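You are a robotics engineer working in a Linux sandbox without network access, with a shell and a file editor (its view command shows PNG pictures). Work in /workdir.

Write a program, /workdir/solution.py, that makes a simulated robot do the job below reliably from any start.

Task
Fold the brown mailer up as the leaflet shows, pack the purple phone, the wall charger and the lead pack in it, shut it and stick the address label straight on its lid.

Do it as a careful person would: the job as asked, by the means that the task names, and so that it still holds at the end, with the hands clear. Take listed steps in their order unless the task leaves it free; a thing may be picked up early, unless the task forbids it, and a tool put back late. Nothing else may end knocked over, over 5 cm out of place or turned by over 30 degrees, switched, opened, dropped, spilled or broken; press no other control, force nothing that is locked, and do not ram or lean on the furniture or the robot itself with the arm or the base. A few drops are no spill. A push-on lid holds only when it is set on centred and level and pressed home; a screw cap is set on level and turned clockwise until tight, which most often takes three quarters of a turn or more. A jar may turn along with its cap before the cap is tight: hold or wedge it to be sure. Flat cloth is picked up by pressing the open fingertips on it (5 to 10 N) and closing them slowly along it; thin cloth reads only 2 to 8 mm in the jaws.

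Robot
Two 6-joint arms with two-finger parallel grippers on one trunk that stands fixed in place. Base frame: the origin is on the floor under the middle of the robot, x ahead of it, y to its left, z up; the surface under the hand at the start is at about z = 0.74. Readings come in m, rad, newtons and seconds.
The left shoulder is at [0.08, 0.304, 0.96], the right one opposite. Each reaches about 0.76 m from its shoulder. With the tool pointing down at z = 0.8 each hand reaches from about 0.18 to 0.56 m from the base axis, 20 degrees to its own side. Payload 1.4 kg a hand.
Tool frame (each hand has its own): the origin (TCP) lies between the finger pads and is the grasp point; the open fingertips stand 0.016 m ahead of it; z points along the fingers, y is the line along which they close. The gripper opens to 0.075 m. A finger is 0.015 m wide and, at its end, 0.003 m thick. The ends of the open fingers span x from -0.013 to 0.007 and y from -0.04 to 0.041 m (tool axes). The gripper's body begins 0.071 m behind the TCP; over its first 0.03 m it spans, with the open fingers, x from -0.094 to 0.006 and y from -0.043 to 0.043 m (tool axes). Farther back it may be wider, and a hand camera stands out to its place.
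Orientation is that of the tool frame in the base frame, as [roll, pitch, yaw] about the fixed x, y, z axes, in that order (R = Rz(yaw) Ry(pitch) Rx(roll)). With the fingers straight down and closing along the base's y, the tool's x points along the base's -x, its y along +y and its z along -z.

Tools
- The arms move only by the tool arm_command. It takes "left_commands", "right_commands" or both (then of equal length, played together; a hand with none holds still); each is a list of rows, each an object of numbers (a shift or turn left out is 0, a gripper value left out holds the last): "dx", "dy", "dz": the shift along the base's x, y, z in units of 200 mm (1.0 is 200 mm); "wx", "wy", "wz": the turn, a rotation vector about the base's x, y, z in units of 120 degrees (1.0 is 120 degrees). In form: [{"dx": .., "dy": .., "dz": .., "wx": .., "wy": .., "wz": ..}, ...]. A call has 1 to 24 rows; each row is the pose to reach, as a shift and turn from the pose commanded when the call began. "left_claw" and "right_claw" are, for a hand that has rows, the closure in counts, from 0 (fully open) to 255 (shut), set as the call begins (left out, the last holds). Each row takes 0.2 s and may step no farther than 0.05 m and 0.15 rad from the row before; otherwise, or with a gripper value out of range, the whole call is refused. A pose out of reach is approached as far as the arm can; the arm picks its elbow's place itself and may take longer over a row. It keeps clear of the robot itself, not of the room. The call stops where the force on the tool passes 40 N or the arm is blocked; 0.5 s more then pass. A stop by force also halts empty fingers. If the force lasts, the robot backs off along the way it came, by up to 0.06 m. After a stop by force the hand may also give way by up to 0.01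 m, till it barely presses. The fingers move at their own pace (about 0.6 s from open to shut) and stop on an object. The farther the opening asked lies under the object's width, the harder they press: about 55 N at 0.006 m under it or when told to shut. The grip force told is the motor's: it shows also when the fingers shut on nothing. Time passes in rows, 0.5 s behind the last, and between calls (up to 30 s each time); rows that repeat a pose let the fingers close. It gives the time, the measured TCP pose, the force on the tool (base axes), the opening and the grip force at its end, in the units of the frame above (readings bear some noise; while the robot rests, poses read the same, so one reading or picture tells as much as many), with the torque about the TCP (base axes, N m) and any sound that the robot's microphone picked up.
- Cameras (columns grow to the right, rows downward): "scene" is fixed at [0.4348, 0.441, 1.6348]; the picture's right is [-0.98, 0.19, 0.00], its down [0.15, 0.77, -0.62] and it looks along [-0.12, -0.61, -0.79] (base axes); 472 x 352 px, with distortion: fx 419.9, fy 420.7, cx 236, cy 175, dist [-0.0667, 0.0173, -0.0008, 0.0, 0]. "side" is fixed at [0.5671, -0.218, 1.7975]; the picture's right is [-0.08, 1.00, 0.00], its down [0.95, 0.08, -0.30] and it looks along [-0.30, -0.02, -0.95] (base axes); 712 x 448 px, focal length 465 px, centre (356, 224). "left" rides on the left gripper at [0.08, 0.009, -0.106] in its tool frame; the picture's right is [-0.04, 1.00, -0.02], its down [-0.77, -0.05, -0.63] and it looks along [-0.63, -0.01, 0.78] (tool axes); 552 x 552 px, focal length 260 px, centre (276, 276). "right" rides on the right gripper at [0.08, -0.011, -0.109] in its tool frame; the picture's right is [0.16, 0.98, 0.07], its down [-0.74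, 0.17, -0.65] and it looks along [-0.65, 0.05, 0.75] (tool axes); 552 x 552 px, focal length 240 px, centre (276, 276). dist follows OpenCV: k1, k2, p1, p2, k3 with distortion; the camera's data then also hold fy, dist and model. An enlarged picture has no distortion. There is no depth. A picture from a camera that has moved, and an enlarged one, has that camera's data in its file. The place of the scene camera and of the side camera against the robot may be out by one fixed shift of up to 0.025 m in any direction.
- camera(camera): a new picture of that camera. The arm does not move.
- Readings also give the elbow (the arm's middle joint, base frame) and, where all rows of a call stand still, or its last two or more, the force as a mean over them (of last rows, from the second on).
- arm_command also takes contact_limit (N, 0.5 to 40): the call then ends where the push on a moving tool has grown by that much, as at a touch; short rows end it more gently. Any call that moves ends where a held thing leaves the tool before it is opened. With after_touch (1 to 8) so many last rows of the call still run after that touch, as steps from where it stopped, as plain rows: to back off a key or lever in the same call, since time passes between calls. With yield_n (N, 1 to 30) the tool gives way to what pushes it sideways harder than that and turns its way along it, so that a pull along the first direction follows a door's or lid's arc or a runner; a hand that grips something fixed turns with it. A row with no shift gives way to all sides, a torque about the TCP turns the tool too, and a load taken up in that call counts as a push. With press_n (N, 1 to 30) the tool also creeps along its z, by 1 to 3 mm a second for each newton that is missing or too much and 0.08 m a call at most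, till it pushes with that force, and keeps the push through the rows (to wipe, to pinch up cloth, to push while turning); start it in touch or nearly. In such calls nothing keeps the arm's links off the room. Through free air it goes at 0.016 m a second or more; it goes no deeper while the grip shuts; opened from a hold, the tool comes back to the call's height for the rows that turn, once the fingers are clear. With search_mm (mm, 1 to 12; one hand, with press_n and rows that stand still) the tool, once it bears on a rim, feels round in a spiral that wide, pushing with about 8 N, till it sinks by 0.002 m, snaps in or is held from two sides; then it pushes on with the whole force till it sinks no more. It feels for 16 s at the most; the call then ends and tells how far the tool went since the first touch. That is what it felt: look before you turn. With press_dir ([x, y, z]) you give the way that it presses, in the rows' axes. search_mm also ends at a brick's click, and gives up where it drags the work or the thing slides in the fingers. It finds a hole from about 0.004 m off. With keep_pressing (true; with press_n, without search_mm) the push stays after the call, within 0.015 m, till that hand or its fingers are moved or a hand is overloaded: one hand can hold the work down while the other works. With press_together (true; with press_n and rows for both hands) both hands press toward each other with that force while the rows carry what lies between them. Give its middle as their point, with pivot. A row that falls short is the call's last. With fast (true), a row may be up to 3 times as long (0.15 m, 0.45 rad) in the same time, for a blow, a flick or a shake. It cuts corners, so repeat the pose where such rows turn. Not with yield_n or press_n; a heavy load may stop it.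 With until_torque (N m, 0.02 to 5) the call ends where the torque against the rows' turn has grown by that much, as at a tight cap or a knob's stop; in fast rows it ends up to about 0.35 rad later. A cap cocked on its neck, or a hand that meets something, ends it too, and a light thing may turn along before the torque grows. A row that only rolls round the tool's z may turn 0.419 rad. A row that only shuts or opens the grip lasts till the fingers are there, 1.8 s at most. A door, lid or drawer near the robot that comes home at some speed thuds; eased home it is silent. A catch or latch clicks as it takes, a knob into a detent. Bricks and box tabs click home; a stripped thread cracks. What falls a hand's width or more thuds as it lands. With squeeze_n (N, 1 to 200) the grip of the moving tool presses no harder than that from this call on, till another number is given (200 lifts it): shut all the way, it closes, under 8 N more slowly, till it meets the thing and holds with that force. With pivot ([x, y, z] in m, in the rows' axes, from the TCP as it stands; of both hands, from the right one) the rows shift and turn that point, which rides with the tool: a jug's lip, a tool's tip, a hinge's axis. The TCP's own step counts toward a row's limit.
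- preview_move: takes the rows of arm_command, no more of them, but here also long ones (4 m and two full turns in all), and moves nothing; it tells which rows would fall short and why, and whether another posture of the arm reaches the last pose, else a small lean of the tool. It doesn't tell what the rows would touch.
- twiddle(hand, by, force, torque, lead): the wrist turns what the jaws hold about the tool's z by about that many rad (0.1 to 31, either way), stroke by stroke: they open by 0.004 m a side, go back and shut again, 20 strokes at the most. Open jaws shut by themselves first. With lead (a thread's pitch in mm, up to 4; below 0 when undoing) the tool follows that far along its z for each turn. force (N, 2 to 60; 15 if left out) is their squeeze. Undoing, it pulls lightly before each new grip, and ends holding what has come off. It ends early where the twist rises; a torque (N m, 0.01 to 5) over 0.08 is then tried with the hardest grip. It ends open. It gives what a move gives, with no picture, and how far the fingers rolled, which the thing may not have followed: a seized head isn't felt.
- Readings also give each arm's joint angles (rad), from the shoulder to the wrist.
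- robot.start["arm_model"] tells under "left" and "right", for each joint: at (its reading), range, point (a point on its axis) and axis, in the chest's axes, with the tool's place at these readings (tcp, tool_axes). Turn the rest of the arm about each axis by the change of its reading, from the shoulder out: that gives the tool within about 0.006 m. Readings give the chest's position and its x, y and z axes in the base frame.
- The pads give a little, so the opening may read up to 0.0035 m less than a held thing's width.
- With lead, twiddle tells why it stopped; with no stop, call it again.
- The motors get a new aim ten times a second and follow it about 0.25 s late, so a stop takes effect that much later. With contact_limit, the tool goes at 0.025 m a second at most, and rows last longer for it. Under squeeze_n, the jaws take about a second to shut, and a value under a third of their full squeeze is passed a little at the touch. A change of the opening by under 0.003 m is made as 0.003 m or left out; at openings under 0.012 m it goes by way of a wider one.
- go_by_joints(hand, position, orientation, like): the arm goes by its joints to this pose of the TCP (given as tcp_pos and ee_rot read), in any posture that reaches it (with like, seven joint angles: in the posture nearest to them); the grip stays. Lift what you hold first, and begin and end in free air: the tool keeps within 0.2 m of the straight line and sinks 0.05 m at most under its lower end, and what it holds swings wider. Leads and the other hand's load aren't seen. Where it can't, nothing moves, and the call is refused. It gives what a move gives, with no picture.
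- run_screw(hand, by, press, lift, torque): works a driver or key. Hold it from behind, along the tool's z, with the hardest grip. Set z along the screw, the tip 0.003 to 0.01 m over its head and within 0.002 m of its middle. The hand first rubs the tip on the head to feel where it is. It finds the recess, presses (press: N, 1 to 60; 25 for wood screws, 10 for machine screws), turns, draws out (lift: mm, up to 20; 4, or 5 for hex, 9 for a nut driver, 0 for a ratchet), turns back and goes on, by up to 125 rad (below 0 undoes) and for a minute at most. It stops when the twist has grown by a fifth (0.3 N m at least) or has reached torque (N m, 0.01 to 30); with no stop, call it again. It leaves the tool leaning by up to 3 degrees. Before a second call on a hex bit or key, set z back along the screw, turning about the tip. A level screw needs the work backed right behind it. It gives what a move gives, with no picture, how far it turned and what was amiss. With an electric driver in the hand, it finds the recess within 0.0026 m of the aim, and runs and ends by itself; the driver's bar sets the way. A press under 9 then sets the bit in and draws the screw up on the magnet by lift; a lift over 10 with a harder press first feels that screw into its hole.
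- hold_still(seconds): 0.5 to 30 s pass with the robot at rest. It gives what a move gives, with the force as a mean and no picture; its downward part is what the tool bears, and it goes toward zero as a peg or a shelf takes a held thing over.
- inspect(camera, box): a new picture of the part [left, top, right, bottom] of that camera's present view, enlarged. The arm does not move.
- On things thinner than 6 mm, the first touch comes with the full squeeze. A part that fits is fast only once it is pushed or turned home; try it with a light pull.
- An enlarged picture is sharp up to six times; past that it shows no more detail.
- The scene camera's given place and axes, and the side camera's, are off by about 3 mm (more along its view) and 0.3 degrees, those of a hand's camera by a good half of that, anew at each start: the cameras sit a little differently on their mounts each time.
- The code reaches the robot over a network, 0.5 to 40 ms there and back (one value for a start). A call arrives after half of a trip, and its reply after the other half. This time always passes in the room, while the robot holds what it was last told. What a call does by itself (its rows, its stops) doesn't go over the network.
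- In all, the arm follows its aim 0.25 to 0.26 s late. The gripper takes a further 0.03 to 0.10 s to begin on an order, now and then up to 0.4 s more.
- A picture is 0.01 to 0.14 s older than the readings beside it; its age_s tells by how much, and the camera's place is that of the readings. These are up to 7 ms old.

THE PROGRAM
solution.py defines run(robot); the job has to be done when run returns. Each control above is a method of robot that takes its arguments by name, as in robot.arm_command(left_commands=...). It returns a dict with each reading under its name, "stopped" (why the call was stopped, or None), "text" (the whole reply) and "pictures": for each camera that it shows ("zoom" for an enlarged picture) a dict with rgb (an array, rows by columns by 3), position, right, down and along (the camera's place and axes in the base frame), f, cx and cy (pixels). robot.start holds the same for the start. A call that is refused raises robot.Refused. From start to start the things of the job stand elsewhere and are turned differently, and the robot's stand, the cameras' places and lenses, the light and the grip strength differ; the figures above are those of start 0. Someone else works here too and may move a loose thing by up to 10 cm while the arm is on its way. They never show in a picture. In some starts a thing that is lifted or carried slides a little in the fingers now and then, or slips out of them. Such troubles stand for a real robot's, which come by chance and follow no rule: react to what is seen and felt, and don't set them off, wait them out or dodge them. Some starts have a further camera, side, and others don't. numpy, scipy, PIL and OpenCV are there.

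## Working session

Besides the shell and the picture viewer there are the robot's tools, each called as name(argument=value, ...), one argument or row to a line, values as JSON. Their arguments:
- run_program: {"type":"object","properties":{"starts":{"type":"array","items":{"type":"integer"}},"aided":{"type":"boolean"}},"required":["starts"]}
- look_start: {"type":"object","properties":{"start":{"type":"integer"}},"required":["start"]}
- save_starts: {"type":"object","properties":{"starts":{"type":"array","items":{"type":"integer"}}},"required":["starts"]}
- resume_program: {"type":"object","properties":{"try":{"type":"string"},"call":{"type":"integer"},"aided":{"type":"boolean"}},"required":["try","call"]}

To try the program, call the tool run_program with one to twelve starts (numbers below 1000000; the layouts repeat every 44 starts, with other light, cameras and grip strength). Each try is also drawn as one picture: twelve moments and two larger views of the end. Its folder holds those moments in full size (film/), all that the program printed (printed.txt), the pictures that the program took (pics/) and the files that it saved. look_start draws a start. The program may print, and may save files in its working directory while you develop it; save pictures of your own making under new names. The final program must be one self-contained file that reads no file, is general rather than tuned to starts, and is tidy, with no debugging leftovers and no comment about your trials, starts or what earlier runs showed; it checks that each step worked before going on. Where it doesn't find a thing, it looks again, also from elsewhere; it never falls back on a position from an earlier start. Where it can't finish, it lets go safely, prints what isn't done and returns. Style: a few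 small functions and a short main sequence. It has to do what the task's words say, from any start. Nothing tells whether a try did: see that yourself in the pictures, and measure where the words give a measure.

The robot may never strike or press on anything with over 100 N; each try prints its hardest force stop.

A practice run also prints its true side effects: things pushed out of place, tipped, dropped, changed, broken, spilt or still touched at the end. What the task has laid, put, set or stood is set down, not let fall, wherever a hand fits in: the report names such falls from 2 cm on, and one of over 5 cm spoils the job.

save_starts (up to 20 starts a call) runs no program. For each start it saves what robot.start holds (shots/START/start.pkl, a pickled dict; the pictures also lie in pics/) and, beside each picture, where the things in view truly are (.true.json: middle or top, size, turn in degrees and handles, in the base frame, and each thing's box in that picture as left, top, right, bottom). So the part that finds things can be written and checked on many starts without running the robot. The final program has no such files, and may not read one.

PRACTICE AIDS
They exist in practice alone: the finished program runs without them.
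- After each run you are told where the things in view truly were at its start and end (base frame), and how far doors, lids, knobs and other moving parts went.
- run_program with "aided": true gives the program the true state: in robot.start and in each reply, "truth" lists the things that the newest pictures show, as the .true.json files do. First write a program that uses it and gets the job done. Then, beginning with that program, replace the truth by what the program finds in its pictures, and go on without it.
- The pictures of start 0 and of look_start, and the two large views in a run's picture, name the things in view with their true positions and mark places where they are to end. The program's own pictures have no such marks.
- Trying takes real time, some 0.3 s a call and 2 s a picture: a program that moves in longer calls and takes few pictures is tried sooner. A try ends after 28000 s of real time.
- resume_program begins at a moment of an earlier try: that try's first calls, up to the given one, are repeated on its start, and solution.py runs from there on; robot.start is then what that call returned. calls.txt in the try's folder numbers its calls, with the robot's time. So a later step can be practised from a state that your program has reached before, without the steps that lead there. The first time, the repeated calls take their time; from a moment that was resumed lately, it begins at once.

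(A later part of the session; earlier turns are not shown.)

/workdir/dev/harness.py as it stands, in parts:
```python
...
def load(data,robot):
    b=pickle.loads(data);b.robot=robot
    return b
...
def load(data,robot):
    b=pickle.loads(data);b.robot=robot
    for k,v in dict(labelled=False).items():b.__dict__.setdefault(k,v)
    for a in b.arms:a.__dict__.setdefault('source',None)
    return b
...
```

```bash
cd /workdir && cat src/92_lid.py src/93_main.py && cat dev/harness.py && cat solution.py
```

```text
# ---------------------------------------------------------------- the lid

def both(bench, pose, *stops):
    """The same route, mirrored, for both hands."""
    return {arm: [pose(arm.side, *stop) for stop in stops] for arm in bench.arms}


def close_gently(bench, *arms):
    """Shuts fingers on a flap bit by bit, so that the packed things are not shaken."""
    for gap in (30, 20, 13, 6, 0):
        bench.grip(gap, *arms, settle=0)


def twist_wings(bench):
    """Pinches both wings, takes the mailer to its last spot by them, and folds them half way."""
    box = bench.box
    ends = {arm: wing_hold(arm.side, box.lid(), max(box.angle("wing", arm.side), 22)) for arm in bench.arms}
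    holds = {arm: turned_like(ends[arm], wing_hold(arm.side, box.lid(), box.angle("wing", arm.side))) for arm in bench.arms}
    bench.approach({arm: pose @ back(50) for arm, pose in holds.items()}, 55)
    bench.work({arm: [holds[arm], ends[arm]] for arm in bench.arms}, speed=50)
    close_gently(bench, *bench.arms)
    box.pose = bench.spots["lid"]
    bench.work(both(bench, wing_hold, (-20, 22), (-20, 45), (-20, 65), (-20, 89)), settle=12)
    bench.work(both(bench, wing_hold, (-18, 70), (-18, 50)))
    bench.release(*bench.arms, retreat=40)
    bench.measure(lid=-18, wing=47)


def squeeze_wings(bench):
    """Pushes both wings inward and squeezes them nearly onto the lid, so that they spring back square."""
    bench.approach({arm: wing_fork(arm.side, -17, 165, 60, -55, 56) for arm in bench.arms}, 56)
    bench.work(both(bench, wing_fork, (-17, 145, 22, -76, 56)))
    for gap, force, stops in ((56, 1.3, [(-17, 120, 22, -76), (-15, 100, 30, -76), (-14, 80, 36, -70)]),
                              (56, 1.6, [(-14, 77, 36, -35), (-12, 74, 35, -8)]), (34, 1.6, [(-12, 65, 31, -6)]),
                              (26, 1, [(-12, 57, 24, -5)]), (13, 0, [(-12, 52, 14, -5)])):
        bench.work({arm: [(wing_fork(arm.side, *stop, gap), -arm.side * force * X_AXIS) for stop in stops]
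                    for arm in bench.arms}, speed=40, settle=2 if force else 15, gap=gap)
    bench.work(both(bench, wing_fork, (-12, 70, 36, -10, 56), (-12, 120, 36, -15, 56)), speed=40, gap=56)
    bench.measure(wing=87)


def fold_wings(bench):
    def least():
        return min(bench.box.angle("wing", side) for side in (1, -1))

    for _ in range(4):
        if bench.box.angle("lid") > 60 or least() >= 86:
            return
        (twist_wings if least() < 38 else squeeze_wings)(bench)
    require(least() >= 83, "the lid's wings do not stay folded")


def fold_tuck(bench):
    """Creases the tuck flap, and by it brings the lid forward."""
    arm, box = bench.right, bench.box
    if box.angle("lid") > 0 and box.angle("tuck") > 40:
        return
    bent = tuck_hold(box.lid(), max(box.angle("tuck"), 8 - box.lid()))
    flap = turned_like(bent, tuck_hold(box.lid(), box.angle("tuck")))
    bench.approach({bench.left: backstop(85, -150, 75), arm: flap @ back(50)}, 55)
    bench.work({arm: [flap, bent]}, speed=50)
    close_gently(bench, arm)
    bench.work({arm: [(tuck_hold(-24, 65), down(3)), (tuck_hold(-30, 105), down(3))]}, settle=10)
    bench.work({arm: [(tuck_hold(*stop), down(3)) for stop in ((-15, 80), (5, 58), (25, 50))]}, settle=10)
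    bench.work({arm: [tuck_hold(10, 55)]})
    bench.release(arm, retreat=45)
    bench.measure(lid=10, tuck=55)
    require(box.angle("lid") > 0 and box.angle("tuck") > 40, "the tuck flap is not folded")


def tuck_in(bench):
    """Steers the tuck flap in behind the front wall while the left hand backs the mailer."""
    left, right = bench.arms
    start = bench.box.lid() + 4
    corner = tuck_fork(start, 64)
    bench.go(left, bench.box.pose @ backstop(85, -130, 75), 1)
    bench.approach({right: corner @ back(35)}, 42)
    bench.work({right: [corner, (tuck_fork(max(start, 25), 70), down(1.5)), (tuck_fork(42, 80), down(1.5))]}, speed=40)
    bench.measure(lid=42, tuck=75)
    bench.work({left: [backstop(80), backstop(63)]})
    for lid, tuck, force, weight in ((48, 100, 1, 0), (54, 116, 1.5, 0), (69, 114, 1.5, 1.5)):
        bench.work({left: [(backstop(61), -force * Y_AXIS)], right: [(tuck_fork(lid, tuck), force * Y_AXIS + down(weight))]},
                   speed=30, settle=2)
    bench.work({left: [backstop(63)], right: [(tuck_fork(72, 100, 14), down(1.5))]}, speed=30, settle=12)
    bench.work({left: [backstop(80), backstop(85, -90, 75)],
                right: [shift(z=z) @ tuck_fork(72, 100, 16) for z in (20, 70)]})
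    bench.measure(lid=(72, 40), tuck=(100, 62))


def shut_lid(bench):
    box, right = bench.box, bench.right
    for force in (3, 3, 6, 6, 8):
        if box.lid() < 57 or box.lid() + box.angle("tuck") < 155:
            tuck_in(bench)
        elif box.lid() < 86:
            bench.approach({right: dab(1, 0, -35, 135)}, 1)
            bench.work({right: [dab(1, 0, -40, 85), (dab(1, 0, -40, 63), down(force))]}, speed=40, settle=3)
            bench.work({right: [dab(1, 0, -40, 135)]})
            bench.measure(lid=(90, 55), tuck=(90, 55))
    require(box.lid() >= 84, "the lid is not shut")


# ---------------------------------------------------------------- the label

def spot_label(bench, about, size, afar):
    """The score and pose of the label, given about where it should be."""
    views = bench.cameras.views(block(about, size, size, 0), afar)
    return find_label(views, cells_about(about, size, size, 1.5), range(-40, 41))


def take_label(bench):
    """Pinches the label's overhanging end and lifts it off the feeder; returns how the hand is turned against it."""
    def route(way):
        return [bench.label @ label_hold(*way, y, z) for y, z in ((-45, 15), (-25, 2), (0, 2), (0, 50), (-15, 90))]

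    arm, card = bench.right, cKDTree(bench.box.points())
    ways = [(*way, elevation) for elevation in (35, 45)
            for way in ((0, 0), (20, 0), (-20, 0), (20, 180), (40, 0), (40, 180), (-40, 0), (52, 0), (52, 180))]
    for _ in range(3):
        way = max(ways, key=lambda way: min(8, *(bench.ease(arm, pose, 28, things=card) for pose in route(way))))
        bench.go(arm, route(way)[0], 28)
        before, (score, label) = bench.label, spot_label(bench, bench.label, 300, afar=False)
        require(score > 1, "the label is not on the feeder")
        bench.label = label
        if apart(before, label, 40) < 10:
            break
    stops = route(way)
    bench.move({arm: stops[1:3]}, speed=40, settle=2)
    bench.grip(0, arm)
    arm.load, arm.source = np.insert(block(inv(label_hold(*way[:2], 0)), 50, 75, 0, step=25), 3, 8, 1), stops[2]
    bench.move({arm: stops[3:]}, speed=40)
    return way[:2]


def lay_label(bench, way):
    """The right hand lowers the label onto the lid, far end first, and lets go once the left one has dabbed it down."""
    left, right = bench.arms
    stops = [label_hold(*way, *stop) for stop in ((32, 15, 74), (32, 15, 39), (30, 6, 24), (30, 1, 10))]
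    bench.approach({right: LABEL_PLACE @ stops[0]}, None)
    expected, right.load, right.source = right.pose @ inv(label_hold(*way, 0)), NO_LOAD, None
    score, seen = spot_label(bench, expected, 150, afar=True)
    require(score > 0.5 or spot_label(bench, bench.label, 300, afar=True)[0] < 1, "the label stayed on the feeder")
    place = LABEL_PLACE @ inv(seen) @ expected if score > 0.5 and apart(expected, seen, 70) > 8 else LABEL_PLACE
    bench.labelled = True
    bench.work({right: [place @ stop for stop in stops]}, speed=40)
    bench.go(left, bench.box.pose @ dab(-1, 10, 25, 100), 1)
    bench.work({left: [dab(-1, 30, 25, 72), (dab(-1, 30, 25, 63), down(5))]}, speed=40, settle=4)
    bench.grip(12, right)
    clear = shift(0, -31, 4) @ place @ stops[-1]
    bench.work({right: [clear]}, speed=30)
    bench.work({right: [shift(90, 0, 46) @ clear], left: [dab(-1, 30, 25, 80)]})


def stick_label(bench):
    if not bench.labelled:
        bench.stand_by(bench.left, **ASIDE)
        lay_label(bench, take_label(bench))
    bench.stand_by(bench.right)
    bench.approach({bench.left: dab(-1, 30, 10, 90)}, 1)
    for x, y in ((30, -5), (15, -30), (45, -30), (45, 30), (15, 30)):
        bench.work({bench.left: [dab(-1, x, y, 80), (dab(-1, x, y, 63), down(4))]}, speed=50, settle=2)
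        bench.work({bench.left: [dab(-1, x, y, 80)]}, settle=0)
    bench.stand_by(**ASIDE)
    bench.measure()
    score, label = spot_label(bench, bench.box.pose @ LABEL_PLACE, 220, afar=True)
    require(score > 0.4 and apart(bench.box.pose @ LABEL_PLACE, label, 100) < 25, "the label is not straight on the lid")


# ---------------------------------------------------------------- the job

JOB = {"finding the things": (calibrate_on_blank, map_room, find_items, plan_spots),
       "folding the mailer": (raise_front_wall, raise_back_wall, fold_left_side, fold_right_side),
       "packing it": (pack,),
       "shutting it": (fold_wings, fold_tuck, shut_lid),
       "sticking the label on": (stick_label,)}


def put_back(bench, arm):
    """Returns what a hand carries to where it was taken from."""
    if arm.source is not None:
        source, arm.source = arm.source, None
        bench.go(arm, HOVER @ source)
        bench.move({arm: [source]}, speed=40)
    arm.load = NO_LOAD


def let_go(bench):
    """Gets both hands empty and clear, as far as that can be done."""
    for action, arm in product((put_back, Bench.release, Bench.stand_by), bench.arms):
        try:
            action(bench, arm)
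        except (Trouble, bench.robot.Refused) as trouble:
            print(f"While letting go: {trouble}")


def take_stock(bench):
    """Sees anew how things stand; a side wall that was let go has sprung half open."""
    if not bench.spots:
        return
    if bench.box.angle("front") < 45:
        bench.box.pose = locate_blank(bench)
    bench.measure()
    for side in (1, -1):
        if side not in bench.box.latched and bench.box.angle("back_ear", side) > 45:
            bench.measure(side, outer=(90, 50, 50, 0), top=(90, 50, 30, 0), inner=(90, 55, 10, 0))
    find_items(bench)


def achieve(bench, steps):
    """Runs steps, which skip what is done already, and begins them again after a trouble."""
    for attempt in range(6):
        try:
            for step in (take_stock,) * (attempt > 0) + steps:
                step(bench)
            return True
        except (Trouble, bench.robot.Refused) as trouble:
            print(f"Trouble: {trouble}")
            let_go(bench)
    return False


def run(robot):
    bench, undone = Bench(robot), list(JOB)
    while undone and achieve(bench, JOB[undone[0]]):
        undone.pop(0)
    print("Not done: " + ", ".join(undone) if undone else "Done.")
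# dev harness: logging against the truth, state saving for resumes
import sys,os,re,pickle,glob,time,copy,traceback
import numpy as np,sol
from sol import *
np.set_printoptions(precision=1,suppress=True,linewidth=220)
TN={'front':'front wall','back':'back wall','lid':'lid','tuck':'tuck flap','wing':'%s lid wing','outer':'%s outer wall','top':'%s wall top','inner':'%s inner wall','front_ear':'%s front ear','back_ear':'%s back ear'}
AB={'front':'F','back':'B','lid':'L','tuck':'T','wing':'w','outer':'o','top':'t','inner':'i','front_ear':'fe','back_ear':'be'}
NAMES=[None]+['brown mailer '+TN[p].replace('%s','right' if s>0 else 'left') for p,s in PARTS[1:]]
SHORT=[None]+[('' if p in SPINE else 'r' if s>0 else 'l')+AB[p] for p,s in PARTS[1:]]
class G:sights=[];peek=();cheat=True;calls=0;pics=0;truth={};stamp={};shown=np.zeros(len(PARTS));W=np.zeros(3);t=0;key=None;bench=None;verbose=True;looks=[];states={}
def tpose(n='brown mailer'):
    t=G.truth.get(n);return None if t is None else shift(*np.array(t['centre'])*1e3+G.W)@turn(UP,t['yaw'])
def tangles():return np.array([0]+[G.truth.get(n,{}).get('now',0) for n in NAMES[1:]],float)
def fmt(v):return ' '.join(f'{x:.0f}' for x in v)
def tstate():
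    a=tangles();m=G.truth.get('brown mailer')
    if not m:return ''
    o=f"[{fmt(tpose()[:2,3])} {m['yaw']:.0f}"+(f" t{m['tilt']}" if m.get('tilt',0)>1 else '')+'] '
    for i in range(1,len(a)):
        if abs(a[i]-G.shown[i])>2.5:o+=f'{SHORT[i]}={a[i]:.0f} ';G.shown[i]=a[i]
    return o
def where():
    f=[f for f in traceback.extract_stack() if f.filename.endswith('sol.py') and f.lineno>STEP0];return '.'.join(x.name[:9] for x in f[-2:-1])+(f"/{f[-1].name[:10]}{f[-1].lineno-getattr(getattr(sol,f[-1].name,None),'__code__',tpose.__code__).co_firstlineno}" if f else '')
STEP0=sol.locate_blank.__code__.co_firstlineno
def key(r):return (r['t'],*r['left_tcp_pos'],*r['right_tcp_pos'])
class Robot:
    def __init__(s,r):s.r=r;s.start=r.start;s.Refused=r.Refused;s.note(r.start)
    def note(s,r):
        for t in r.get('truth',[]):
            o=G.truth.get(t['name'])
            if o and 'mailer' not in t['name'] and norm(np.subtract(o['centre'],t['centre']))>(.0015 if 'label' in t['name'] else .006) and not re.search('carry|label|rake',where()):print('MOVED',G.calls,t['name'],fmt(np.subtract(t['centre'],o['centre'])*1e3)) if 'label' in t['name'] else print(f"#{G.calls} moved",t['name'],fmt(np.array(t['centre'])*1e3+G.W))
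        for t in r.get('truth',[]):G.truth[t['name']]=t;G.stamp[t['name']]=G.calls
        if 't' in r:G.t=r['t'];G.key=key(r);G.moved=G.calls
    def __getattr__(s,k):
        def f(**o):
            G.calls+=1;r=getattr(s.r,k)(**o);s.note(r)
            for p in r.get('pictures',{}).values():p['n']=G.pics;G.pics+=1
            if k not in('inspect','camera'):
                for l in r['text'].split('\n'):
                    if not re.match(r'(stops so far|t:|left_|right_|chest|(left|right) joints allow)',l):print('  !',re.sub(r'.*arm can: ','reach: ',l)[:130])
            return r
        return f
def wrap(owner,name):
    def deco(g):
        f=getattr(owner,name);setattr(owner,name,lambda *a,**k:g(f,*a,**k))
    return deco
@wrap(View,'__init__')
def _(f,self,picture,pose,tint,balls):
    f(self,picture,pose,tint,balls);self.args=({k:v for k,v in picture.items() if k!='rgb'},pose,tint,balls)
def peek(b):
    # dev only: an extra picture to refresh the truth
    if G.peek and b.box and any(p in where() for p in G.peek):b.cameras.look(b.cameras.fixed[-1],b.box.points())
@wrap(Rig,'play')
def _(f,self,paths,*a,**k):
    arms=list(paths)
    try:f(self,paths,*a,**k)
    finally:
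        if self.mat is not None and 'label' not in where():
            for x,p in paths.items():
                m=min((self.fixtures.query(c)[0]-r).min() for q,_ in p for c,r in[x.balls(q,x.gap)])
                if m<8:print(f'NEAR {G.calls} {where()} {m:.0f}')
        peek(self);old=G.__dict__.get('line');s=tstate();free=any(x.name=='swing' for x in traceback.extract_stack());G.line=s.split(']')[0]+'] '
        if G.verbose and self.box and not(free and s==old):
            print(f"#{G.calls} {where()}{' go' if free else ''} {s[len(old):] if old and s.startswith(old) else s}"+''.join(f"|{a.name[0]} g{a.gap:.0f}/{a.squeeze:.0f} f{fmt(self.box.pose[:3,:3].T@a.force)} p{fmt(apply(inv(self.box.pose if tpose() is None else tpose()),a.pose[:3,3]))}" for a in arms).replace('-0 ','0 '))
def keep(kind,views,**o):
    G.looks.append(dict(kind=kind,views=[v.args for v in views],truth=copy.deepcopy(G.truth),fresh={n for n,c in G.stamp.items() if c>G.calls-len(views)},W=G.W,call=G.calls,where=where(),**o));pickle.dump(G.looks,open('looks.pkl','wb'))
def boxerr(box,fresh):
    if 'brown mailer' not in G.truth:return f'[{fmt(box.pose[:2,3])} {yaw(box.pose):.0f}] {fmt(box.angles[1:])}'
    T=tpose();e=box.angles-tangles()
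    return (f"e{fmt(box.pose[:2,3]-T[:2,3])} {(yaw(box.pose)-yaw(T)+180)%360-180:.0f} " if 'brown mailer' in fresh else '')+' '.join(f'{SHORT[i]}{e[i]:+.0f}' for i in range(1,len(e)) if abs(e[i])>4 and NAMES[i] in fresh)
if hasattr(Mailer,'track'):
  @wrap(Mailer,'track')
  def _(f,self,views,*a):
    keep('track',views,box=(self.pose,self.angles.copy()),args=a);t=time.process_time();r=f(self,views,*a)
    print(f"#{G.calls} {where()} LOOK{len(G.looks)-1} {tstate()}: {boxerr(self,G.looks[-1]['fresh'])} q{r:.2f} ~"+' '.join(f'{SHORT[i]}{self.angles[i]:.0f}' for i in range(1,len(PARTS)) if NAMES[i] not in G.looks[-1]['fresh'] and abs(self.angles[i]-G.shown[i])>4),end='')
    fresh=G.looks[-1]['fresh']
    if G.cheat and 'brown mailer' in fresh:
        T=shift(*tpose()[:2,3],a[0])@turn(UP,yaw(tpose()));A=np.where([n in fresh for n in NAMES],tangles(),self.angles)
        if apart(T,self.pose)>8 or r<.3:self.pose=T;r=1;print(' CHEAT',end='')
        self.angles=np.where(np.abs(A-self.angles)>5,A,self.angles)
    print();return r
@wrap(Bench,'overview')
def _(f,self,**k):
    v=f(self,**k);keep('overview',v,table=self.table,box=self.box and (self.box.pose,self.box.angles));return v
ITN={'phone':('purple phone',90),'lead pack':('lead pack',0),'charger':('wall charger',0),'label':('address label',0)}
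def iterr(n,P):
    T=tpose(ITN[n][0])
    return fmt([*P[:2,3],yaw(P)]) if T is None else 'e'+fmt([*apply(inv(P),T[:3,3])[:2],(yaw(P)-yaw(T)-ITN[n][1]+90)%180-90])
@wrap(sol,'find_item')
def _(f,views,name,cells,allowed):
    s,P=f(views,name,cells,allowed);keep('item',views,name=name,pose=P);print(f"#{G.calls} ITEM{len(G.looks)-1} {name[:5]} {s:.2f} {iterr(name,P)}");return s,P
@wrap(sol,'find_label')
def _(f,views,*a):
    s,P=f(views,*a);keep('label',views,pose=P);print(f"#{G.calls} LABEL{len(G.looks)-1} {s:.2f} {iterr('label',P)}");return s,P
@wrap(sol,'calibrate')
def _(f,cameras,sightings,blank):
    B,e=f(cameras,sightings,blank);G.W=np.zeros(3);T=tpose()
    if T is not None:G.W=B[:3,3]+(0,0,.8)-T[:3,3]
    print('cal',len(e),f'{np.median(e):.1f} {e.max():.1f} W',G.W);return B,e
def save(bench,name):
    r=bench.robot;bench.robot=None;G.states[G.key]=(name,G.moved,G.W,copy.deepcopy(G.truth),pickle.dumps(bench));bench.robot=r;pickle.dump(G.states,open('state.pkl','wb'))
def load(data,robot):
    b=pickle.loads(data);b.robot=robot
    return b
def begin(robot):
    sys.stdout=open('log.txt','w',buffering=1);now=robot.start;robot=Robot(robot)
    if now['t']==0:
        b=Bench(robot)
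        for p in b.cameras.first.values():p['rgb']=np.zeros(p['rgb'].shape[:2]+(0,))
        return b
    st=re.search(r'start(\d+)',os.getcwd()).group(1);far=lambda k:np.abs(np.subtract(k,key(now)))@[1,*[300]*6];best=9e9
    for f in sorted(glob.glob(f'/workdir/runs/*_start{st}/looks.pkl')+glob.glob(f'/workdir/runs/*_start{st}/new'))[::-1]:
        f=os.path.dirname(f)+'/state.pkl'
        if not os.path.exists(f):continue
        d=pickle.load(open(f,'rb'));k=min(d,key=far);best=min(best,far(k))
        if far(k)<4:
            name,G.calls,G.W,tr,data=d[k];G.moved=G.calls;G.truth={**tr,**G.truth};print('resumed',f.split('/')[-2],name,G.calls,round(far(k),2));b=load(data,robot);b.take(now);return b
    raise SystemExit(f'NO STATE {best}')
PREP='calibrate_on_blank;map_room;find_items;plan_spots'
ALL='PREP;bring_blank;raise_front_wall;raise_back_wall;fold_left_side;fold_right_side;pack;fold_wings;fold_tuck;shut_lid;stick_label'
def steps(robot,text):
    text=text.replace('ALL',ALL).replace('PREP',PREP);b=begin(robot);open('new','w')
    try:
        for s in text.split(';'):
            s=s.strip();name,*args=s.split(' ',1);t=time.time()
            eval(f"{name}(b,{''.join(args)})",vars(sol),dict(b=b));save(b,s);print(f'== #{G.moved} {s} t{G.t:.0f} {tstate()}')
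    except Trouble as e:print('TROUBLE',G.moved,e);save(b,'trouble')
    except Exception:print(traceback.format_exc()[-700:])
def views_of(run,look):
    fs=sorted((f for f in glob.glob(f'/workdir/runs/{run}/pics/*.png') if '/000_' not in f),key=lambda f:int(os.path.basename(f).split('_')[0]))
    return [View(dict(p,rgb=cv2.imread(fs[p['n']])[:,:,::-1]),*a) for p,*a in look['views']]
def looks_of(run):return pickle.load(open(f'/workdir/runs/{run}/looks.pkl','rb'))
def load(data,robot):
    b=pickle.loads(data);b.robot=robot
    for k,v in dict(labelled=False).items():b.__dict__.setdefault(k,v)
    for a in b.arms:a.__dict__.setdefault('source',None)
    return b
def verdict():
    if 'brown mailer' not in G.truth:return
    B=inv(tpose());o=[]
    for n in('purple phone','lead pack','wall charger','address label'):
        if n in G.truth:P=B@tpose(n);o.append(f"{n.split()[-1][:5]} {fmt([*P[:3,3],yaw(P)])}"+(f" t{G.truth[n]['tilt']}" if G.truth[n].get('tilt',0)>3 else ''))
    print('END',f't{G.t:.0f}',' | '.join(o),'|',fmt(tangles()[1:]))
def JOBS(b,first=0,last=9):
    # the real main sequence, with a saved state after each step
    def logged(f):
        def g(b):
            try:f(b)
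            except (Trouble,b.robot.Refused):print('TROUBLE in',f.__name__,G.moved,end=' ');save(b,'trouble');raise
            save(b,f.__name__);print(f'== #{G.moved} {f.__name__} t{G.t:.0f} {tstate()}')
        return g
    for name,fs in list(JOB.items())[first:last]:
        if not achieve(b,tuple(map(logged,fs))):print('GAVE UP',name);break
    verdict()
sol.JOBS=JOBS
_load=load
def load(data,robot):
    b=_load(data,robot)
    if b.box:b.box.__dict__.setdefault('latched',b.__dict__.get('latched',[]))
    return b
@wrap(sol,'calibrate')
def _(f,cameras,sightings,blank):
    r=cameras.rig.robot;cameras.rig.robot=None
    pickle.dump((cameras,sightings,blank,G.__dict__.get('sights')),open(f'cal{G.calls}.pkl','wb'));cameras.rig.robot=r;G.sights=[]
    return f(cameras,sightings,blank)
@wrap(sol,'fit_blank')
def _(f,view,pose):
    P=f(view,pose);G.sights.append((view.args,pose,P,[(a.q,a.aim,a.wanted) for a in G.bench.arms] if G.bench else None));return P
@wrap(sol,'locate_blank')
def _(f,b):
    G.bench=b;return f(b)
import sys;sys.path.insert(0,'/workdir/dev')
import harness
def run(robot):
    harness.G.cheat=False
    harness.G.peek="".split()
    harness.steps(robot,"""JOBS 1 2""")
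```

resume_program(
  try="095_start70",
  call=340,
  aided=true,
)

```text
start 70: the program ran to its end; ended at 461 s after 0 calls; force stops 0; side effects: none; picture: runs/096_start70/film.png
truly, at the start (base frame, m): brown mailer middle [0.325, -0.051, 0.743], turned -93.0 degrees; purple phone middle [0.26, 0.248, 0.749], turned 94.0 degrees; brown mailer inside top [0.329, -0.051, 0.744], turned -93.0 degrees; wall charger middle [0.575, 0.251, 0.75], turned -18.0 degrees; lead pack middle [0.497, 0.163, 0.75], turned 13.0 degrees; address label middle [0.472, -0.366, 0.817], turned -116.0 degrees; brown mailer right outer wall middle [0.319, -0.173, 0.743], turned to -0.0 degrees (shut 90.0, open 0.0); brown mailer front wall middle [0.239, -0.046, 0.743], turned to 0.0 degrees (shut 90.0, open 0.0); brown mailer right front ear middle [0.234, -0.16, 0.743], turned to -0.0 degrees (shut 90.0, open 0.0); brown mailer right wall top middle [0.318, -0.206, 0.743], turned to 0.0 degrees (shut 90.0, open 0.0); brown mailer back wall middle [0.412, -0.055, 0.743], turned to -0.0 degrees (shut 90.0, open 0.0); brown mailer right back ear middle [0.405, -0.168, 0.743], turned to 0.0 degrees (shut 90.0, open 0.0); brown mailer right inner wall middle [0.316, -0.239, 0.743], turned to 0.0 degrees (shut 90.0, open 0.0); brown mailer left outer wall middle [0.332, 0.071, 0.743], turned to -0.0 degrees (shut 90.0, open 0.0); brown mailer left front ear middle [0.246, 0.066, 0.743], turned to -0.0 degrees (shut 90.0, open 0.0); brown mailer lid middle [0.498, -0.06, 0.743], turned to -0.0 degrees (shut 90.0, open 0.0)
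truly, at the end (base frame, m): brown mailer middle [0.366, 0.031, 0.743], turned -102.0 degrees; purple phone middle [0.26, 0.248, 0.749], turned 94.0 degrees; brown mailer inside top [0.37, 0.03, 0.744], turned -102.0 degrees; wall charger middle [0.575, 0.251, 0.75], turned -18.0 degrees; lead pack middle [0.508, 0.186, 0.75], turned 2.0 degrees; address label middle [0.472, -0.366, 0.817], turned -116.0 degrees; brown mailer left inner wall middle [0.388, 0.136, 0.809], turned to 58.5 degrees (shut 90.0, open 0.0); brown mailer right lid wing middle [0.417, -0.087, 0.86], turned to -0.6 degrees (shut 90.0, open 0.0); brown mailer left lid wing middle [0.459, 0.12, 0.86], turned to -1.2 degrees (shut 90.0, open 0.0); brown mailer left wall top middle [0.393, 0.162, 0.791], turned to 43.3 degrees (shut 90.0, open 0.0); brown mailer left front ear middle [0.352, 0.126, 0.774], turned to 85.1 degrees (shut 90.0, open 0.0); brown mailer tuck flap middle [0.45, 0.014, 0.94], turned to 0.0 degrees (shut 90.0, open 0.0); brown mailer left outer wall middle [0.389, 0.141, 0.766], turned to 46.9 degrees (shut 90.0, open 0.0); brown mailer right inner wall middle [0.329, -0.153, 0.744], turned to 1.0 degrees (shut 90.0, open 0.0); brown mailer left back ear middle [0.42, 0.114, 0.775], turned to 82.2 degrees (shut 90.0, open 0.0); brown mailer right front ear middle [0.285, -0.068, 0.772], turned to -3.6 degrees (shut 90.0, open 0.0)
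truly, parts that move: brown mailer right outer wall turns from 90 (shut) to 0 (open) degrees: -0 at the start, -0.1 to 2.7 on the way, 0 at the end; brown mailer front wall turns from 90 (shut) to 0 (open) degrees: 0 at the start, 0 to 148.5 on the way, 86.1 at the end; brown mailer right front ear turns from 90 (shut) to 0 (open) degrees: -0 at the start, -16.6 to -0 on the way, -3.6 at the end; brown mailer right wall top turns from 90 (shut) to 0 (open) degrees: 0 at the start, 0 to 1.2 on the way, 0.9 at the end; brown mailer back wall turns from 90 (shut) to 0 (open) degrees: -0 at the start, -2.2 to 147.6 on the way, 82.2 at the end; brown mailer right back ear turns from 90 (shut) to 0 (open) degrees: 0 at the start, -6.8 to 0.1 on the way, -1.7 at the end; brown mailer right inner wall turns from 90 (shut) to 0 (open) degrees: 0 at the start, 0 to 1.3 on the way, 1 at the end; brown mailer left outer wall turns from 90 (shut) to 0 (open) degrees: -0 at the start, -0 to 90.4 on the way, 46.9 at the end
```

```bash
cd /workdir && cat runs/096_start70/log.txt runs/096_start70/printed.txt; grep -nE 'TROUBLE|Trouble|^==' runs/095_start70/log.txt | cut -c1-160; ./py - <<E
import pickle
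d=pickle.load(open('/workdir/runs/095_start70/state.pkl','rb'))
for k,v in d.items():print(k[0],v[0],v[1])
E
sed -n 328,345p runs/095_start70/calls.txt
```

```text
resumed 095_start70 raise_back_wall 340 0.15
Traceback (most recent call last):
  File "/workdir/dev/harness.py", line 126, in steps
    eval(f"{name}(b,{''.join(args)})",vars(sol),dict(b=b));save(b,s);print(f'== #{G.moved} {s} t{G.t:.0f} {tstate()}')
    ~~~~^^^^^^^^^^^^^^^^^^^^^^^^^^^^^^^^^^^^^^^^^^^^^^^^^^
  File "<string>", line 1
    JOBS(b,1 2)
           ^^^
SyntaxError: invalid syntax. Perhaps you forgot a comma?

2:== #46 calibrate_on_blank t89 [324 -50 -93] 
5:== #56 map_room t99 [324 -50 -93] 
9:== #56 find_items t99 [324 -50 -93] 
10:== #56 plan_spots t99 [324 -50 -93] 
90:== #203 raise_front_wall t286 [367 1 -95] 
113:== #243 raise_back_wall t334 [385 -26 -84] 
164:TROUBLE in fold_left_side 332 Trouble: the left side wall did not click in
178:== #340 raise_front_wall t461 [365 32 -102] 
179:== #340 raise_back_wall t461 [365 32 -102] 
221:TROUBLE in fold_left_side 416 Trouble: the left side wall did not click in
233:== #427 raise_front_wall t561 [383 20 -94] 
234:== #427 raise_back_wall t561 [383 20 -94] 
275:TROUBLE in fold_left_side 502 Trouble: the left side wall did not click in
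288:== #510 raise_front_wall t656 [379 22 -96] 
289:== #510 raise_back_wall t656 [379 22 -96] 
329:TROUBLE in fold_left_side 585 Trouble: the left side wall did not click in
338:== #593 JOBS t751 [377 23 -96] 
89.0 calibrate_on_blank 46
99.3 plan_spots 56
286.4 raise_front_wall 203
333.8 raise_back_wall 243
446.5 trouble 332
461.3 raise_back_wall 340
543.8 trouble 416
561.1 raise_back_wall 427
641.7 trouble 502
655.8 raise_back_wall 510
736.6 trouble 585
751.2 JOBS 593
328 440.0 s arm_command
329 441.3 s arm_command
330 442.9 s arm_command
331 444.8 s arm_command
332 446.5 s arm_command
333 447.2 s arm_command
334 448.4 s arm_command
335 449.7 s arm_command
336 450.6 s arm_command
337 451.7 s arm_command
338 453.0 s arm_command
339 456.4 s arm_command
340 461.3 s arm_command
341 461.3 s inspect
342 461.3 s inspect
343 461.4 s inspect
344 461.4 s inspect
345 463.0 s inspect
```

```bash
cd /workdir && ./do "take_stock;JOBS 1,2"
```

```text
(no output)
```

resume_program(
  try="095_start70",
  call=340,
  aided=true,
)

```text
start 70: the program ran to its end; ended at 1037 s after 520 calls; force stops 0; side effects: none; picture: runs/097_start70/film.png
truly, at the start (base frame, m): brown mailer middle [0.325, -0.051, 0.743], turned -93.0 degrees; purple phone middle [0.26, 0.248, 0.749], turned 94.0 degrees; brown mailer inside top [0.329, -0.051, 0.744], turned -93.0 degrees; wall charger middle [0.575, 0.251, 0.75], turned -18.0 degrees; lead pack middle [0.497, 0.163, 0.75], turned 13.0 degrees; address label middle [0.472, -0.366, 0.817], turned -116.0 degrees; brown mailer right outer wall middle [0.319, -0.173, 0.743], turned to -0.0 degrees (shut 90.0, open 0.0); brown mailer front wall middle [0.239, -0.046, 0.743], turned to 0.0 degrees (shut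 90.0, open 0.0); brown mailer right front ear middle [0.234, -0.16, 0.743], turned to -0.0 degrees (shut 90.0, open 0.0); brown mailer right wall top middle [0.318, -0.206, 0.743], turned to 0.0 degrees (shut 90.0, open 0.0); brown mailer back wall middle [0.412, -0.055, 0.743], turned to -0.0 degrees (shut 90.0, open 0.0); brown mailer right back ear middle [0.405, -0.168, 0.743], turned to 0.0 degrees (shut 90.0, open 0.0); brown mailer right inner wall middle [0.316, -0.239, 0.743], turned to 0.0 degrees (shut 90.0, open 0.0); brown mailer left outer wall middle [0.332, 0.071, 0.743], turned to -0.0 degrees (shut 90.0, open 0.0); brown mailer left front ear middle [0.246, 0.066, 0.743], turned to -0.0 degrees (shut 90.0, open 0.0); brown mailer lid middle [0.498, -0.06, 0.743], turned to -0.0 degrees (shut 90.0, open 0.0)
truly, at the end (base frame, m): brown mailer middle [0.377, 0.007, 0.743], turned -97.0 degrees; purple phone middle [0.26, 0.248, 0.749], turned 94.0 degrees; brown mailer inside top [0.381, 0.007, 0.744], turned -97.0 degrees; wall charger middle [0.575, 0.251, 0.75], turned -18.0 degrees; lead pack middle [0.508, 0.186, 0.75], turned 2.0 degrees; address label middle [0.472, -0.366, 0.817], turned -116.0 degrees; brown mailer right lid wing middle [0.436, -0.107, 0.86], turned to -1.0 degrees (shut 90.0, open 0.0); brown mailer left lid wing middle [0.464, 0.103, 0.86], turned to -1.1 degrees (shut 90.0, open 0.0); brown mailer left wall top middle [0.394, 0.135, 0.794], turned to 49.6 degrees (shut 90.0, open 0.0); brown mailer left inner wall middle [0.39, 0.105, 0.804], turned to 63.3 degrees (shut 90.0, open 0.0); brown mailer right front ear middle [0.304, -0.097, 0.772], turned to -3.4 degrees (shut 90.0, open 0.0); brown mailer right inner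 wall middle [0.353, -0.179, 0.744], turned to 0.8 degrees (shut 90.0, open 0.0); brown mailer left front ear middle [0.356, 0.1, 0.774], turned to 87.5 degrees (shut 90.0, open 0.0); brown mailer tuck flap middle [0.462, -0.004, 0.94], turned to 0.0 degrees (shut 90.0, open 0.0); brown mailer left outer wall middle [0.392, 0.116, 0.767], turned to 51.3 degrees (shut 90.0, open 0.0); brown mailer right wall top middle [0.357, -0.147, 0.743], turned to 0.7 degrees (shut 90.0, open 0.0)
truly, parts that move: brown mailer right outer wall turns from 90 (shut) to 0 (open) degrees: -0 at the start, -0 to 1 on the way, 0.4 at the end; brown mailer front wall turns from 90 (shut) to 0 (open) degrees: 0 at the start, 0 to 87.7 on the way, 85.8 at the end; brown mailer right front ear turns from 90 (shut) to 0 (open) degrees: -0 at the start, -3.6 to -0 on the way, -3.4 at the end; brown mailer right wall top turns from 90 (shut) to 0 (open) degrees: 0 at the start, 0 to 0.9 on the way, 0.7 at the end; brown mailer back wall turns from 90 (shut) to 0 (open) degrees: -0 at the start, -0 to 86.2 on the way, 82.1 at the end; brown mailer right back ear turns from 90 (shut) to 0 (open) degrees: 0 at the start, -10.3 to 0.7 on the way, -2.7 at the end; brown mailer right inner wall turns from 90 (shut) to 0 (open) degrees: 0 at the start, 0 to 1 on the way, 0.8 at the end; brown mailer left outer wall turns from 90 (shut) to 0 (open) degrees: -0 at the start, -0 to 91.3 on the way, 51.3 at the end
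```

```bash
cd /workdir && ./last && ./last 70 340 440
```

```text
## 097_start70: take_stock#340 raise_fron#340 raise_back#340 raise_fron#425 raise_back#425 raise_fron#513 raise_back#513 raise_fron#600 raise_back#600 raise_fron#685 raise_back#685 raise_fron#772 raise_back#772 JOBS#860 
NEAR 381 hold_back/take_back_3 7
TROUBLE in fold_left_side 412 Trouble: the left side wall does not stay rolled in
NEAR 466 hold_back/take_back_3 5
TROUBLE in fold_left_side 498 Trouble: the left side wall does not stay rolled in
TROUBLE in fold_left_side 586 Trouble: the left side wall does not stay rolled in
TROUBLE in fold_left_side 672 Trouble: the left side wall does not stay rolled in
TROUBLE in fold_left_side 758 Trouble: the left side wall does not stay rolled in
TROUBLE in fold_left_side 845 Trouble: the left side wall does not stay rolled in
GAVE UP folding the mailer
END t1037 phone -225 -145 6 -169 | pack -194 108 7 99 | charg -266 167 7 79 | label 359 140 74 -19 | 86 82 -1 0 -3 88 -3 85 -1 -1 0 51 1 50 1 63
#344 take_stock6 LOOK0 [365 32 -102] F=86 B=82 rfe=-4 lfe=85 lbe=82 lo=47 lt=43 li=58 : e-1 -0 1 lfe+6 lo+20 lt-6 li-19 q0.62 ~
#348 take_stock9 LOOK1 [365 32 -102] : e-1 -0 1 q0.76 ~
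#352 ITEM3 phone 0.44 e-2 2 3
#352 ITEM4 lead 0.56 e4 -1 -1
#352 ITEM5 charg 0.59 e-10 -0 -2
== #340 take_stock t461 [365 32 -102] 
== #340 raise_front_wall t461 [365 32 -102] 
== #340 raise_back_wall t461 [365 32 -102] 
#353 hold7 go [365 32 -102] |r g40/0 f0 0 0 p99 -59 82
#357 hold7 LOOK6 [365 32 -102] : e-0 1 1 q0.75 ~
#358 hold8 |r g40/0 f-2 0 -2 p58 -57 47
#359 hold9 [366 32 -101] |r g1/58 f-1 0 -2 p56 -58 48
#360 hold12 [383 -0 -91] |r g1/59 f-1 0 -1 p57 -57 48
#361 hold13 |r g1/59 f0 0 -11 p59 -59 45
#365 hold14 LOOK7 [383 -0 -91] : e-1 0 1 q0.73 ~lt35 li65
#367 catch_side7 [386 -5 -92] lo=21 lt=80 li=46 |l g56/0 f6 2 -4 p-134 -6 52
#368 catch_side8 [387 -7 -93] lfe=111 lbe=96 lo=91 lt=62 |l g56/0 f4 4 -7 p-61 -5 76
#372 catch_side9 LOOK8 [387 -7 -93] : e-1 1 1 lfe-30 lbe-9 lt-21 li+20 q0.73 ~
#373 steer5 [388 19 -95] lfe=89 lbe=89 lo=88 |l g56/0 f1 1 -6 p-64 -5 76|r g1/59 f-3 -1 -4 p56 -58 48
#377 steer8 LOOK9 [388 19 -95] : e-1 -0 0 lfe-8 lt-16 li+16 q0.75 ~rt5
#378 hold_back_4 [389 19 -95] |r g1/59 f-2 0 -2 p57 -59 47
#379 hold_back_4 [389 18 -95] |r g30/0 f0 0 0 p56 -58 48
#380 hold_back_4 |r g30/0 f1 -1 1 p91 -57 80
NEAR 381 hold_back/take_back_3 7
#385 take_back_3 LOOK10 [389 18 -95] : e-1 0 0 lfe-9 lbe-6 lt-11 li+11 q0.77 ~rt4
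#386 take_back_4 |r g50/0 f0 0 0 p113 63 39
#387 take_back_5 [389 19 -95] |r g1/58 f0 0 -1 p114 65 39
#388 hold_back_8 |r g1/59 f0 1 -4 p114 57 39
#392 hold_back_9 LOOK11 [389 19 -95] : e-2 -0 0 lfe-9 lt-5 li+4 q0.64 ~B92
#393 hold_back_8 |r g1/59 f-1 0 -5 p114 58 38
#397 hold_back_9 LOOK12 [389 19 -95] : e-1 0 0 lfe-9 lbe-5 q0.69 ~B90
#398 hold_back_8 |r g1/59 f0 0 -5 p114 58 38
#402 hold_back_9 LOOK13 [389 19 -95] : e-1 0 0 lfe-9 lbe-7 li-4 q0.69 ~B88
#403 roll_in6 [397 18 -99] rbe=-3 lt=91 |l g50/0 f2 7 -15 p-63 -4 63
#404 roll_in6 [402 20 -102] rbe=-6 rw=-4 lt=89 li=79 |l g50/0 f0 3 -10 p-53 -7 42
#405 roll_in6 [401 20 -102] lt=81 li=85 |l g35/0 f-1 3 -6 p-58 -14 33
#406 roll_in6 |l g27/0 f-2 2 -4 p-61 -15 29
#407 roll_in6 [403 21 -103] lt=79 li=90 |l g17/0 f-2 -1 1 p-67 -18 27
#408 roll_in6 [404 22 -104] |l g6/0 f-1 -1 0 p-73 -23 28
#409 roll_in7 |l g6/0 f0 1 -2 p-70 -23 28
#410 roll_in7 [405 24 -105] rbe=-10 rw=-7 |l g30/0 f-1 0 -1 p-62 -22 30
#411 roll_in7 |l g30/0 f-1 0 0 p-62 -22 30
#412 roll_in8 [405 25 -106] lbe=84 lo=52 lt=50 li=59 |l g30/0 f0 -1 1 p-77 -30 90
#416 roll_in9 LOOK14 [405 25 -106] : e-1 1 1 lfe-8 rw+4 q0.73 ~
TROUBLE in fold_left_side 412 Trouble: the left side wall does not stay rolled in
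#417 let_go4 [402 24 -104] |l g30/0 f0 0 0 p-79 -26 89
#418 let_go4 |l g45/0 f0 0 0 p-79 -23 90
#419 let_go4 [401 24 -104] B=86 |l g45/0 f0 0 0 p-73 -52 129
#420 let_go4 [396 22 -101] rbe=-5 rw=-3 |r g1/59 f0 0 -1 p112 63 38
#421 let_go4 B=82 |r g30/0 f0 0 0 p113 64 39
#422 let_go4 |r g30/0 f-1 -1 0 p156 74 64
#429 take_stock6 LOOK15 [396 22 -101] : e-1 0 1 q0.80 ~
#433 take_stock9 LOOK16 [396 22 -101] : e-1 -0 1 lt-18 li+17 q0.78 ~
#437 ITEM18 phone 0.45 e-2 2 3
#437 ITEM19 lead 0.55 e1 -1 -1
#437 ITEM20 charg 0.67 e-10 -0 -2
== #425 raise_front_wall t556 [396 22 -101] 
== #425 raise_back_wall t556 [396 22 -101] 
```

```bash
cd /workdir && cat dev/see.py | head -30; ./py dev/see.py 097_start70 13,14 scene,side,left 480; ./last 70 450 500
```

```text
# ./py dev/see.py RUN look,look [cams] [width]: the looks' pictures with the true (green) model drawn on
from harness import *
def overlay(v,box,im,col,k):
    for p in PARTS:
        P=box.rim(*p)[:,0];ok=box.trace(v.eye,P,PARTS)[0]<3
        for x in v.project(P[ok]):cv2.circle(im,tuple(np.int32((x+.5)*k*16)),12,col,-1,cv2.LINE_AA,4)
def see(run,looks,cams=None,w=330,boxes=None,cols=5):
    run=glob.glob(f'/workdir/runs/{run}*')[0].split('/')[-1];L=looks_of(run);ims=[]
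    for i in looks:
        for j,v in enumerate(views_of(run,L[i])):
            if cams and str(j) not in cams:continue
            im=np.uint8(np.clip((v.rgb-8)/255,0,1)**.8*255)[:,:,::-1];k=w/max(im.shape[:2]);im=cv2.resize(im,None,fx=k,fy=k,interpolation=cv2.INTER_AREA)
            if boxes:overlay(v,boxes[i],im,(0,0,255),k)
            ims.append(np.pad(im,((0,w-im.shape[0]),(0,w-im.shape[1]),(0,0))))
    cols=min(cols,len(ims));ims+=[0*ims[0]]*(-len(ims)%cols);cv2.imwrite('/tmp/m.png',np.vstack([np.hstack(ims[i:i+cols]) for i in range(0,len(ims),cols)]))
if __name__=='__main__':a=sys.argv+[None]*3;see(a[1],eval(a[2]+','),a[3],int(a[4] or 330),cols=int(a[5] or 4))
#450 hold14 LOOK22 [382 -1 -91] : e-1 -0 1 q0.78 ~lbe79 lt39 li70
#452 catch_side7 |l g55/0 f-1 -1 1 p-116 -9 51
#453 catch_side8 B=79 lfe=97 lbe=93 lo=91 |l g55/2 f2 0 0 p-66 -8 59
#457 catch_side9 LOOK23 [382 -1 -91] : e-1 0 1 lfe+5 lbe-10 lt-9 li+13 q0.74 ~
#458 steer5 [377 20 -95] lfe=89 lbe=88 lo=85 |l g55/0 f1 1 -2 p-72 -2 56|r g1/59 f-1 1 -2 p58 -56 46
#462 steer8 LOOK24 [377 20 -95] : e-0 0 1 lfe+13 lbe-7 lt-10 li+9 q0.81 ~
#463 hold_back_4 |r g1/59 f0 0 -1 p58 -55 46
#464 hold_back_4 [377 11 -94] lo=75 |r g30/0 f0 0 0 p48 -57 46
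#465 hold_back_4 |r g30/0 f0 -1 0 p84 -54 79
NEAR 466 hold_back/take_back_3 5
#466 take_back_3 go [377 10 -94] |r g50/0 f0 1 0 p147 73 64
#470 take_back_3 LOOK25 [377 10 -94] : e-1 0 0 lbe-4 lt-8 li+8 q0.80 ~
#471 take_back_4 |r g50/0 f0 1 0 p115 65 36
#472 take_back_5 [376 10 -94] |r g1/59 f-1 0 0 p115 67 36
#473 hold_back_8 [375 10 -95] rbe=-1 |r g1/59 f-1 1 -5 p115 58 35
#477 hold_back_9 LOOK26 [375 10 -95] : e-1 1 0 lfe-6 lbe-6 rt+5 lt-10 li+9 q0.66 ~B90 ri-4
#478 hold_back_8 |r g1/59 f0 0 -5 p114 58 35
#482 hold_back_9 LOOK27 [375 10 -95] : e-1 1 0 lbe-6 rt+7 lt-10 li+10 q0.71 ~B89 ri-5
#483 hold_back_8 |r g1/59 f0 0 -5 p114 58 36
#487 hold_back_9 LOOK28 [375 10 -95] : e-1 1 0 lbe-6 rt+8 lt-10 li+10 q0.73 ~B88 ri-6
#488 roll_in6 [374 10 -94] rw=0 lo=84 lt=57 li=68 |l g50/0 f-1 1 -1 p-73 -4 42
#489 roll_in6 [375 10 -95] lo=87 lt=61 li=80 |l g50/0 f0 2 -3 p-74 -7 23
#490 roll_in6 [376 11 -96] lt=69 |l g36/0 f0 2 -3 p-76 -7 21
#491 roll_in6 [377 10 -96] lt=76 li=84 |l g27/0 f0 2 -3 p-82 -6 21
#492 roll_in6 [378 10 -97] li=95 |l g17/0 f0 -1 2 p-87 -6 22
 ! stopped in row 4 (left hand): the held thing left the tool
#494 roll_in6 [377 9 -96] lo=90 lt=74 li=107 |l g7/4 f0 -1 3 p-89 -5 23
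#495 roll_in7 |l g7/3 f0 -1 1 p-89 -5 23
#496 roll_in7 li=93 |l g30/1 f0 0 -1 p-88 -6 23
#497 roll_in7 [378 9 -97] |l g30/0 f0 0 1 p-87 -7 24
#498 roll_in8 [379 10 -98] lo=52 lt=51 li=61 |l g30/0 f0 0 0 p-87 -9 90Traceback (most recent call last):
  File "/workdir/dev/see.py", line 16, in <module>
    if __name__=='__main__':a=sys.argv+[None]*3;see(a[1],eval(a[2]+','),a[3],int(a[4] or 330),cols=int(a[5] or 4))
                                                ~~~^^^^^^^^^^^^^^^^^^^^^^^^^^^^^^^^^^^^^^^^^^^^^^^^^^^^^^^^^^^^^^^
  File "/workdir/dev/see.py", line 15, in see
    cols=min(cols,len(ims));ims+=[0*ims[0]]*(-len(ims)%cols);cv2.imwrite('/tmp/m.png',np.vstack([np.hstack(ims[i:i+cols]) for i in range(0,len(ims),cols)]))
                                    ~~~^^^
IndexError: list index out of range
```

View /tmp/m.png

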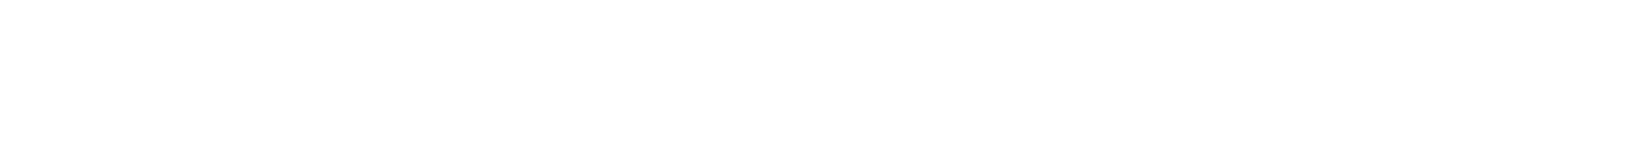

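```bash
cd /workdir && ./py dev/see.py 097_start70 28,29 0123 400 4; for r in 535,590 620,675; do ./last 70 ${r%,*} ${r#*,} | grep -E 'roll_in|catch|hold_back_9'; done
```

```text
#539 catch_side6 go [381 -1 -90] lbe=82 |l g55/0 f-2 -2 1 p-116 -2 99
#540 catch_side7 |l g55/0 f-2 -2 2 p-115 -4 53
#541 catch_side8 B=79 lbe=93 lo=90 lt=48 li=58 |l g56/1 f3 1 -1 p-66 -6 60
#545 catch_side9 LOOK38 [381 -1 -90] : e-1 0 -0 lfe+10 lbe-7 lt+9 li-9 q0.81 ~rt8 ri-7
#565 hold_back_9 LOOK41 [373 11 -95] : e-0 0 -0 lbe+6 rt+10 li-4 q0.66 ~B90 ri-8
#570 hold_back_9 LOOK42 [373 11 -95] : e-0 0 -0 lfe-6 lbe+6 rt+10 q0.68 ~B91 ri-9
#575 hold_back_9 LOOK43 [373 10 -95] : e-1 0 0 rt+11 q0.74 ~B89 ri-8
#576 roll_in6 [372 9 -95] lo=85 lt=57 li=70 |l g50/0 f0 1 -2 p-73 -6 41
#577 roll_in6 [373 10 -96] lo=87 lt=62 li=81 |l g50/0 f0 1 -1 p-76 -8 22
#578 roll_in6 [375 11 -97] lt=69 li=83 |l g35/0 f-1 1 -1 p-77 -9 20
#579 roll_in6 [376 11 -97] lt=74 li=87 |l g28/1 f0 1 -2 p-82 -9 20
#580 roll_in6 [377 10 -98] lt=79 li=92 |l g17/0 f0 -2 2 p-87 -9 20
#582 roll_in6 [376 8 -97] lo=90 lt=71 li=109 |l g7/4 f-1 -2 4 p-89 -8 21
#583 roll_in7 |l g7/4 f0 0 0 p-88 -9 21
#584 roll_in7 [377 9 -98] li=93 |l g30/0 f0 -1 1 p-87 -9 22
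#585 roll_in7 |l g30/0 f0 0 0 p-88 -9 22
#586 roll_in8 [378 9 -98] lo=52 lt=50 li=63 |l g30/0 f0 -1 1 p-90 -7 91
#590 roll_in9 LOOK44 [378 9 -98] : e-0 2 0 lfe-4 rt+12 q0.76 ~B87 ri-8
#626 catch_side6 go lbe=82 |l g56/0 f1 0 -1 p-117 -4 100
#627 catch_side7 |l g56/0 f-1 0 0 p-117 -7 52
#628 catch_side8 lfe=95 lbe=93 lo=91 lt=47 li=60 |l g56/1 f3 1 -2 p-65 -8 60
#632 catch_side9 LOOK53 [383 -3 -91] : e-1 0 1 lfe+4 lbe-8 lo-6 q0.72 ~rt10 ri-9
#652 hold_back_9 LOOK56 [376 12 -95] : e-0 -0 1 lbe-5 rt+11 q0.65 ~B91 ri-10
#657 hold_back_9 LOOK57 [376 11 -95] : e-1 1 1 lbe-6 rt+11 q0.69 ~B89 ri-9
#662 hold_back_9 LOOK58 [376 11 -95] : e-1 1 1 lbe-7 rt+10 q0.72 ~B88 ri-8
#663 roll_in6 [375 11 -94] lo=85 lt=55 li=72 |l g50/0 f-1 1 -1 p-73 -4 40
#664 roll_in6 [376 11 -95] lo=87 lt=61 li=82 |l g50/0 f0 1 -1 p-76 -7 21
#665 roll_in6 [378 13 -96] lt=66 li=85 |l g35/1 f0 2 -3 p-76 -8 20
#666 roll_in6 [379 13 -97] lt=72 li=88 |l g28/2 f0 1 -2 p-81 -8 20
#667 roll_in6 [380 12 -97] lo=90 lt=77 li=95 |l g16/0 f0 -1 2 p-86 -8 21
#668 roll_in6 [381 10 -97] lt=73 li=107 |l g7/1 f0 -2 2 p-89 -10 23
#669 roll_in7 |l g7/1 f0 0 0 p-89 -9 22
#670 roll_in7 li=93 |l g30/0 f0 0 0 p-88 -9 23
#671 roll_in7 |l g30/0 f0 0 1 p-89 -9 22
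#672 roll_in8 [383 11 -98] lo=52 lt=50 li=62 |l g30/0 f0 -1 1 p-88 -13 88
```

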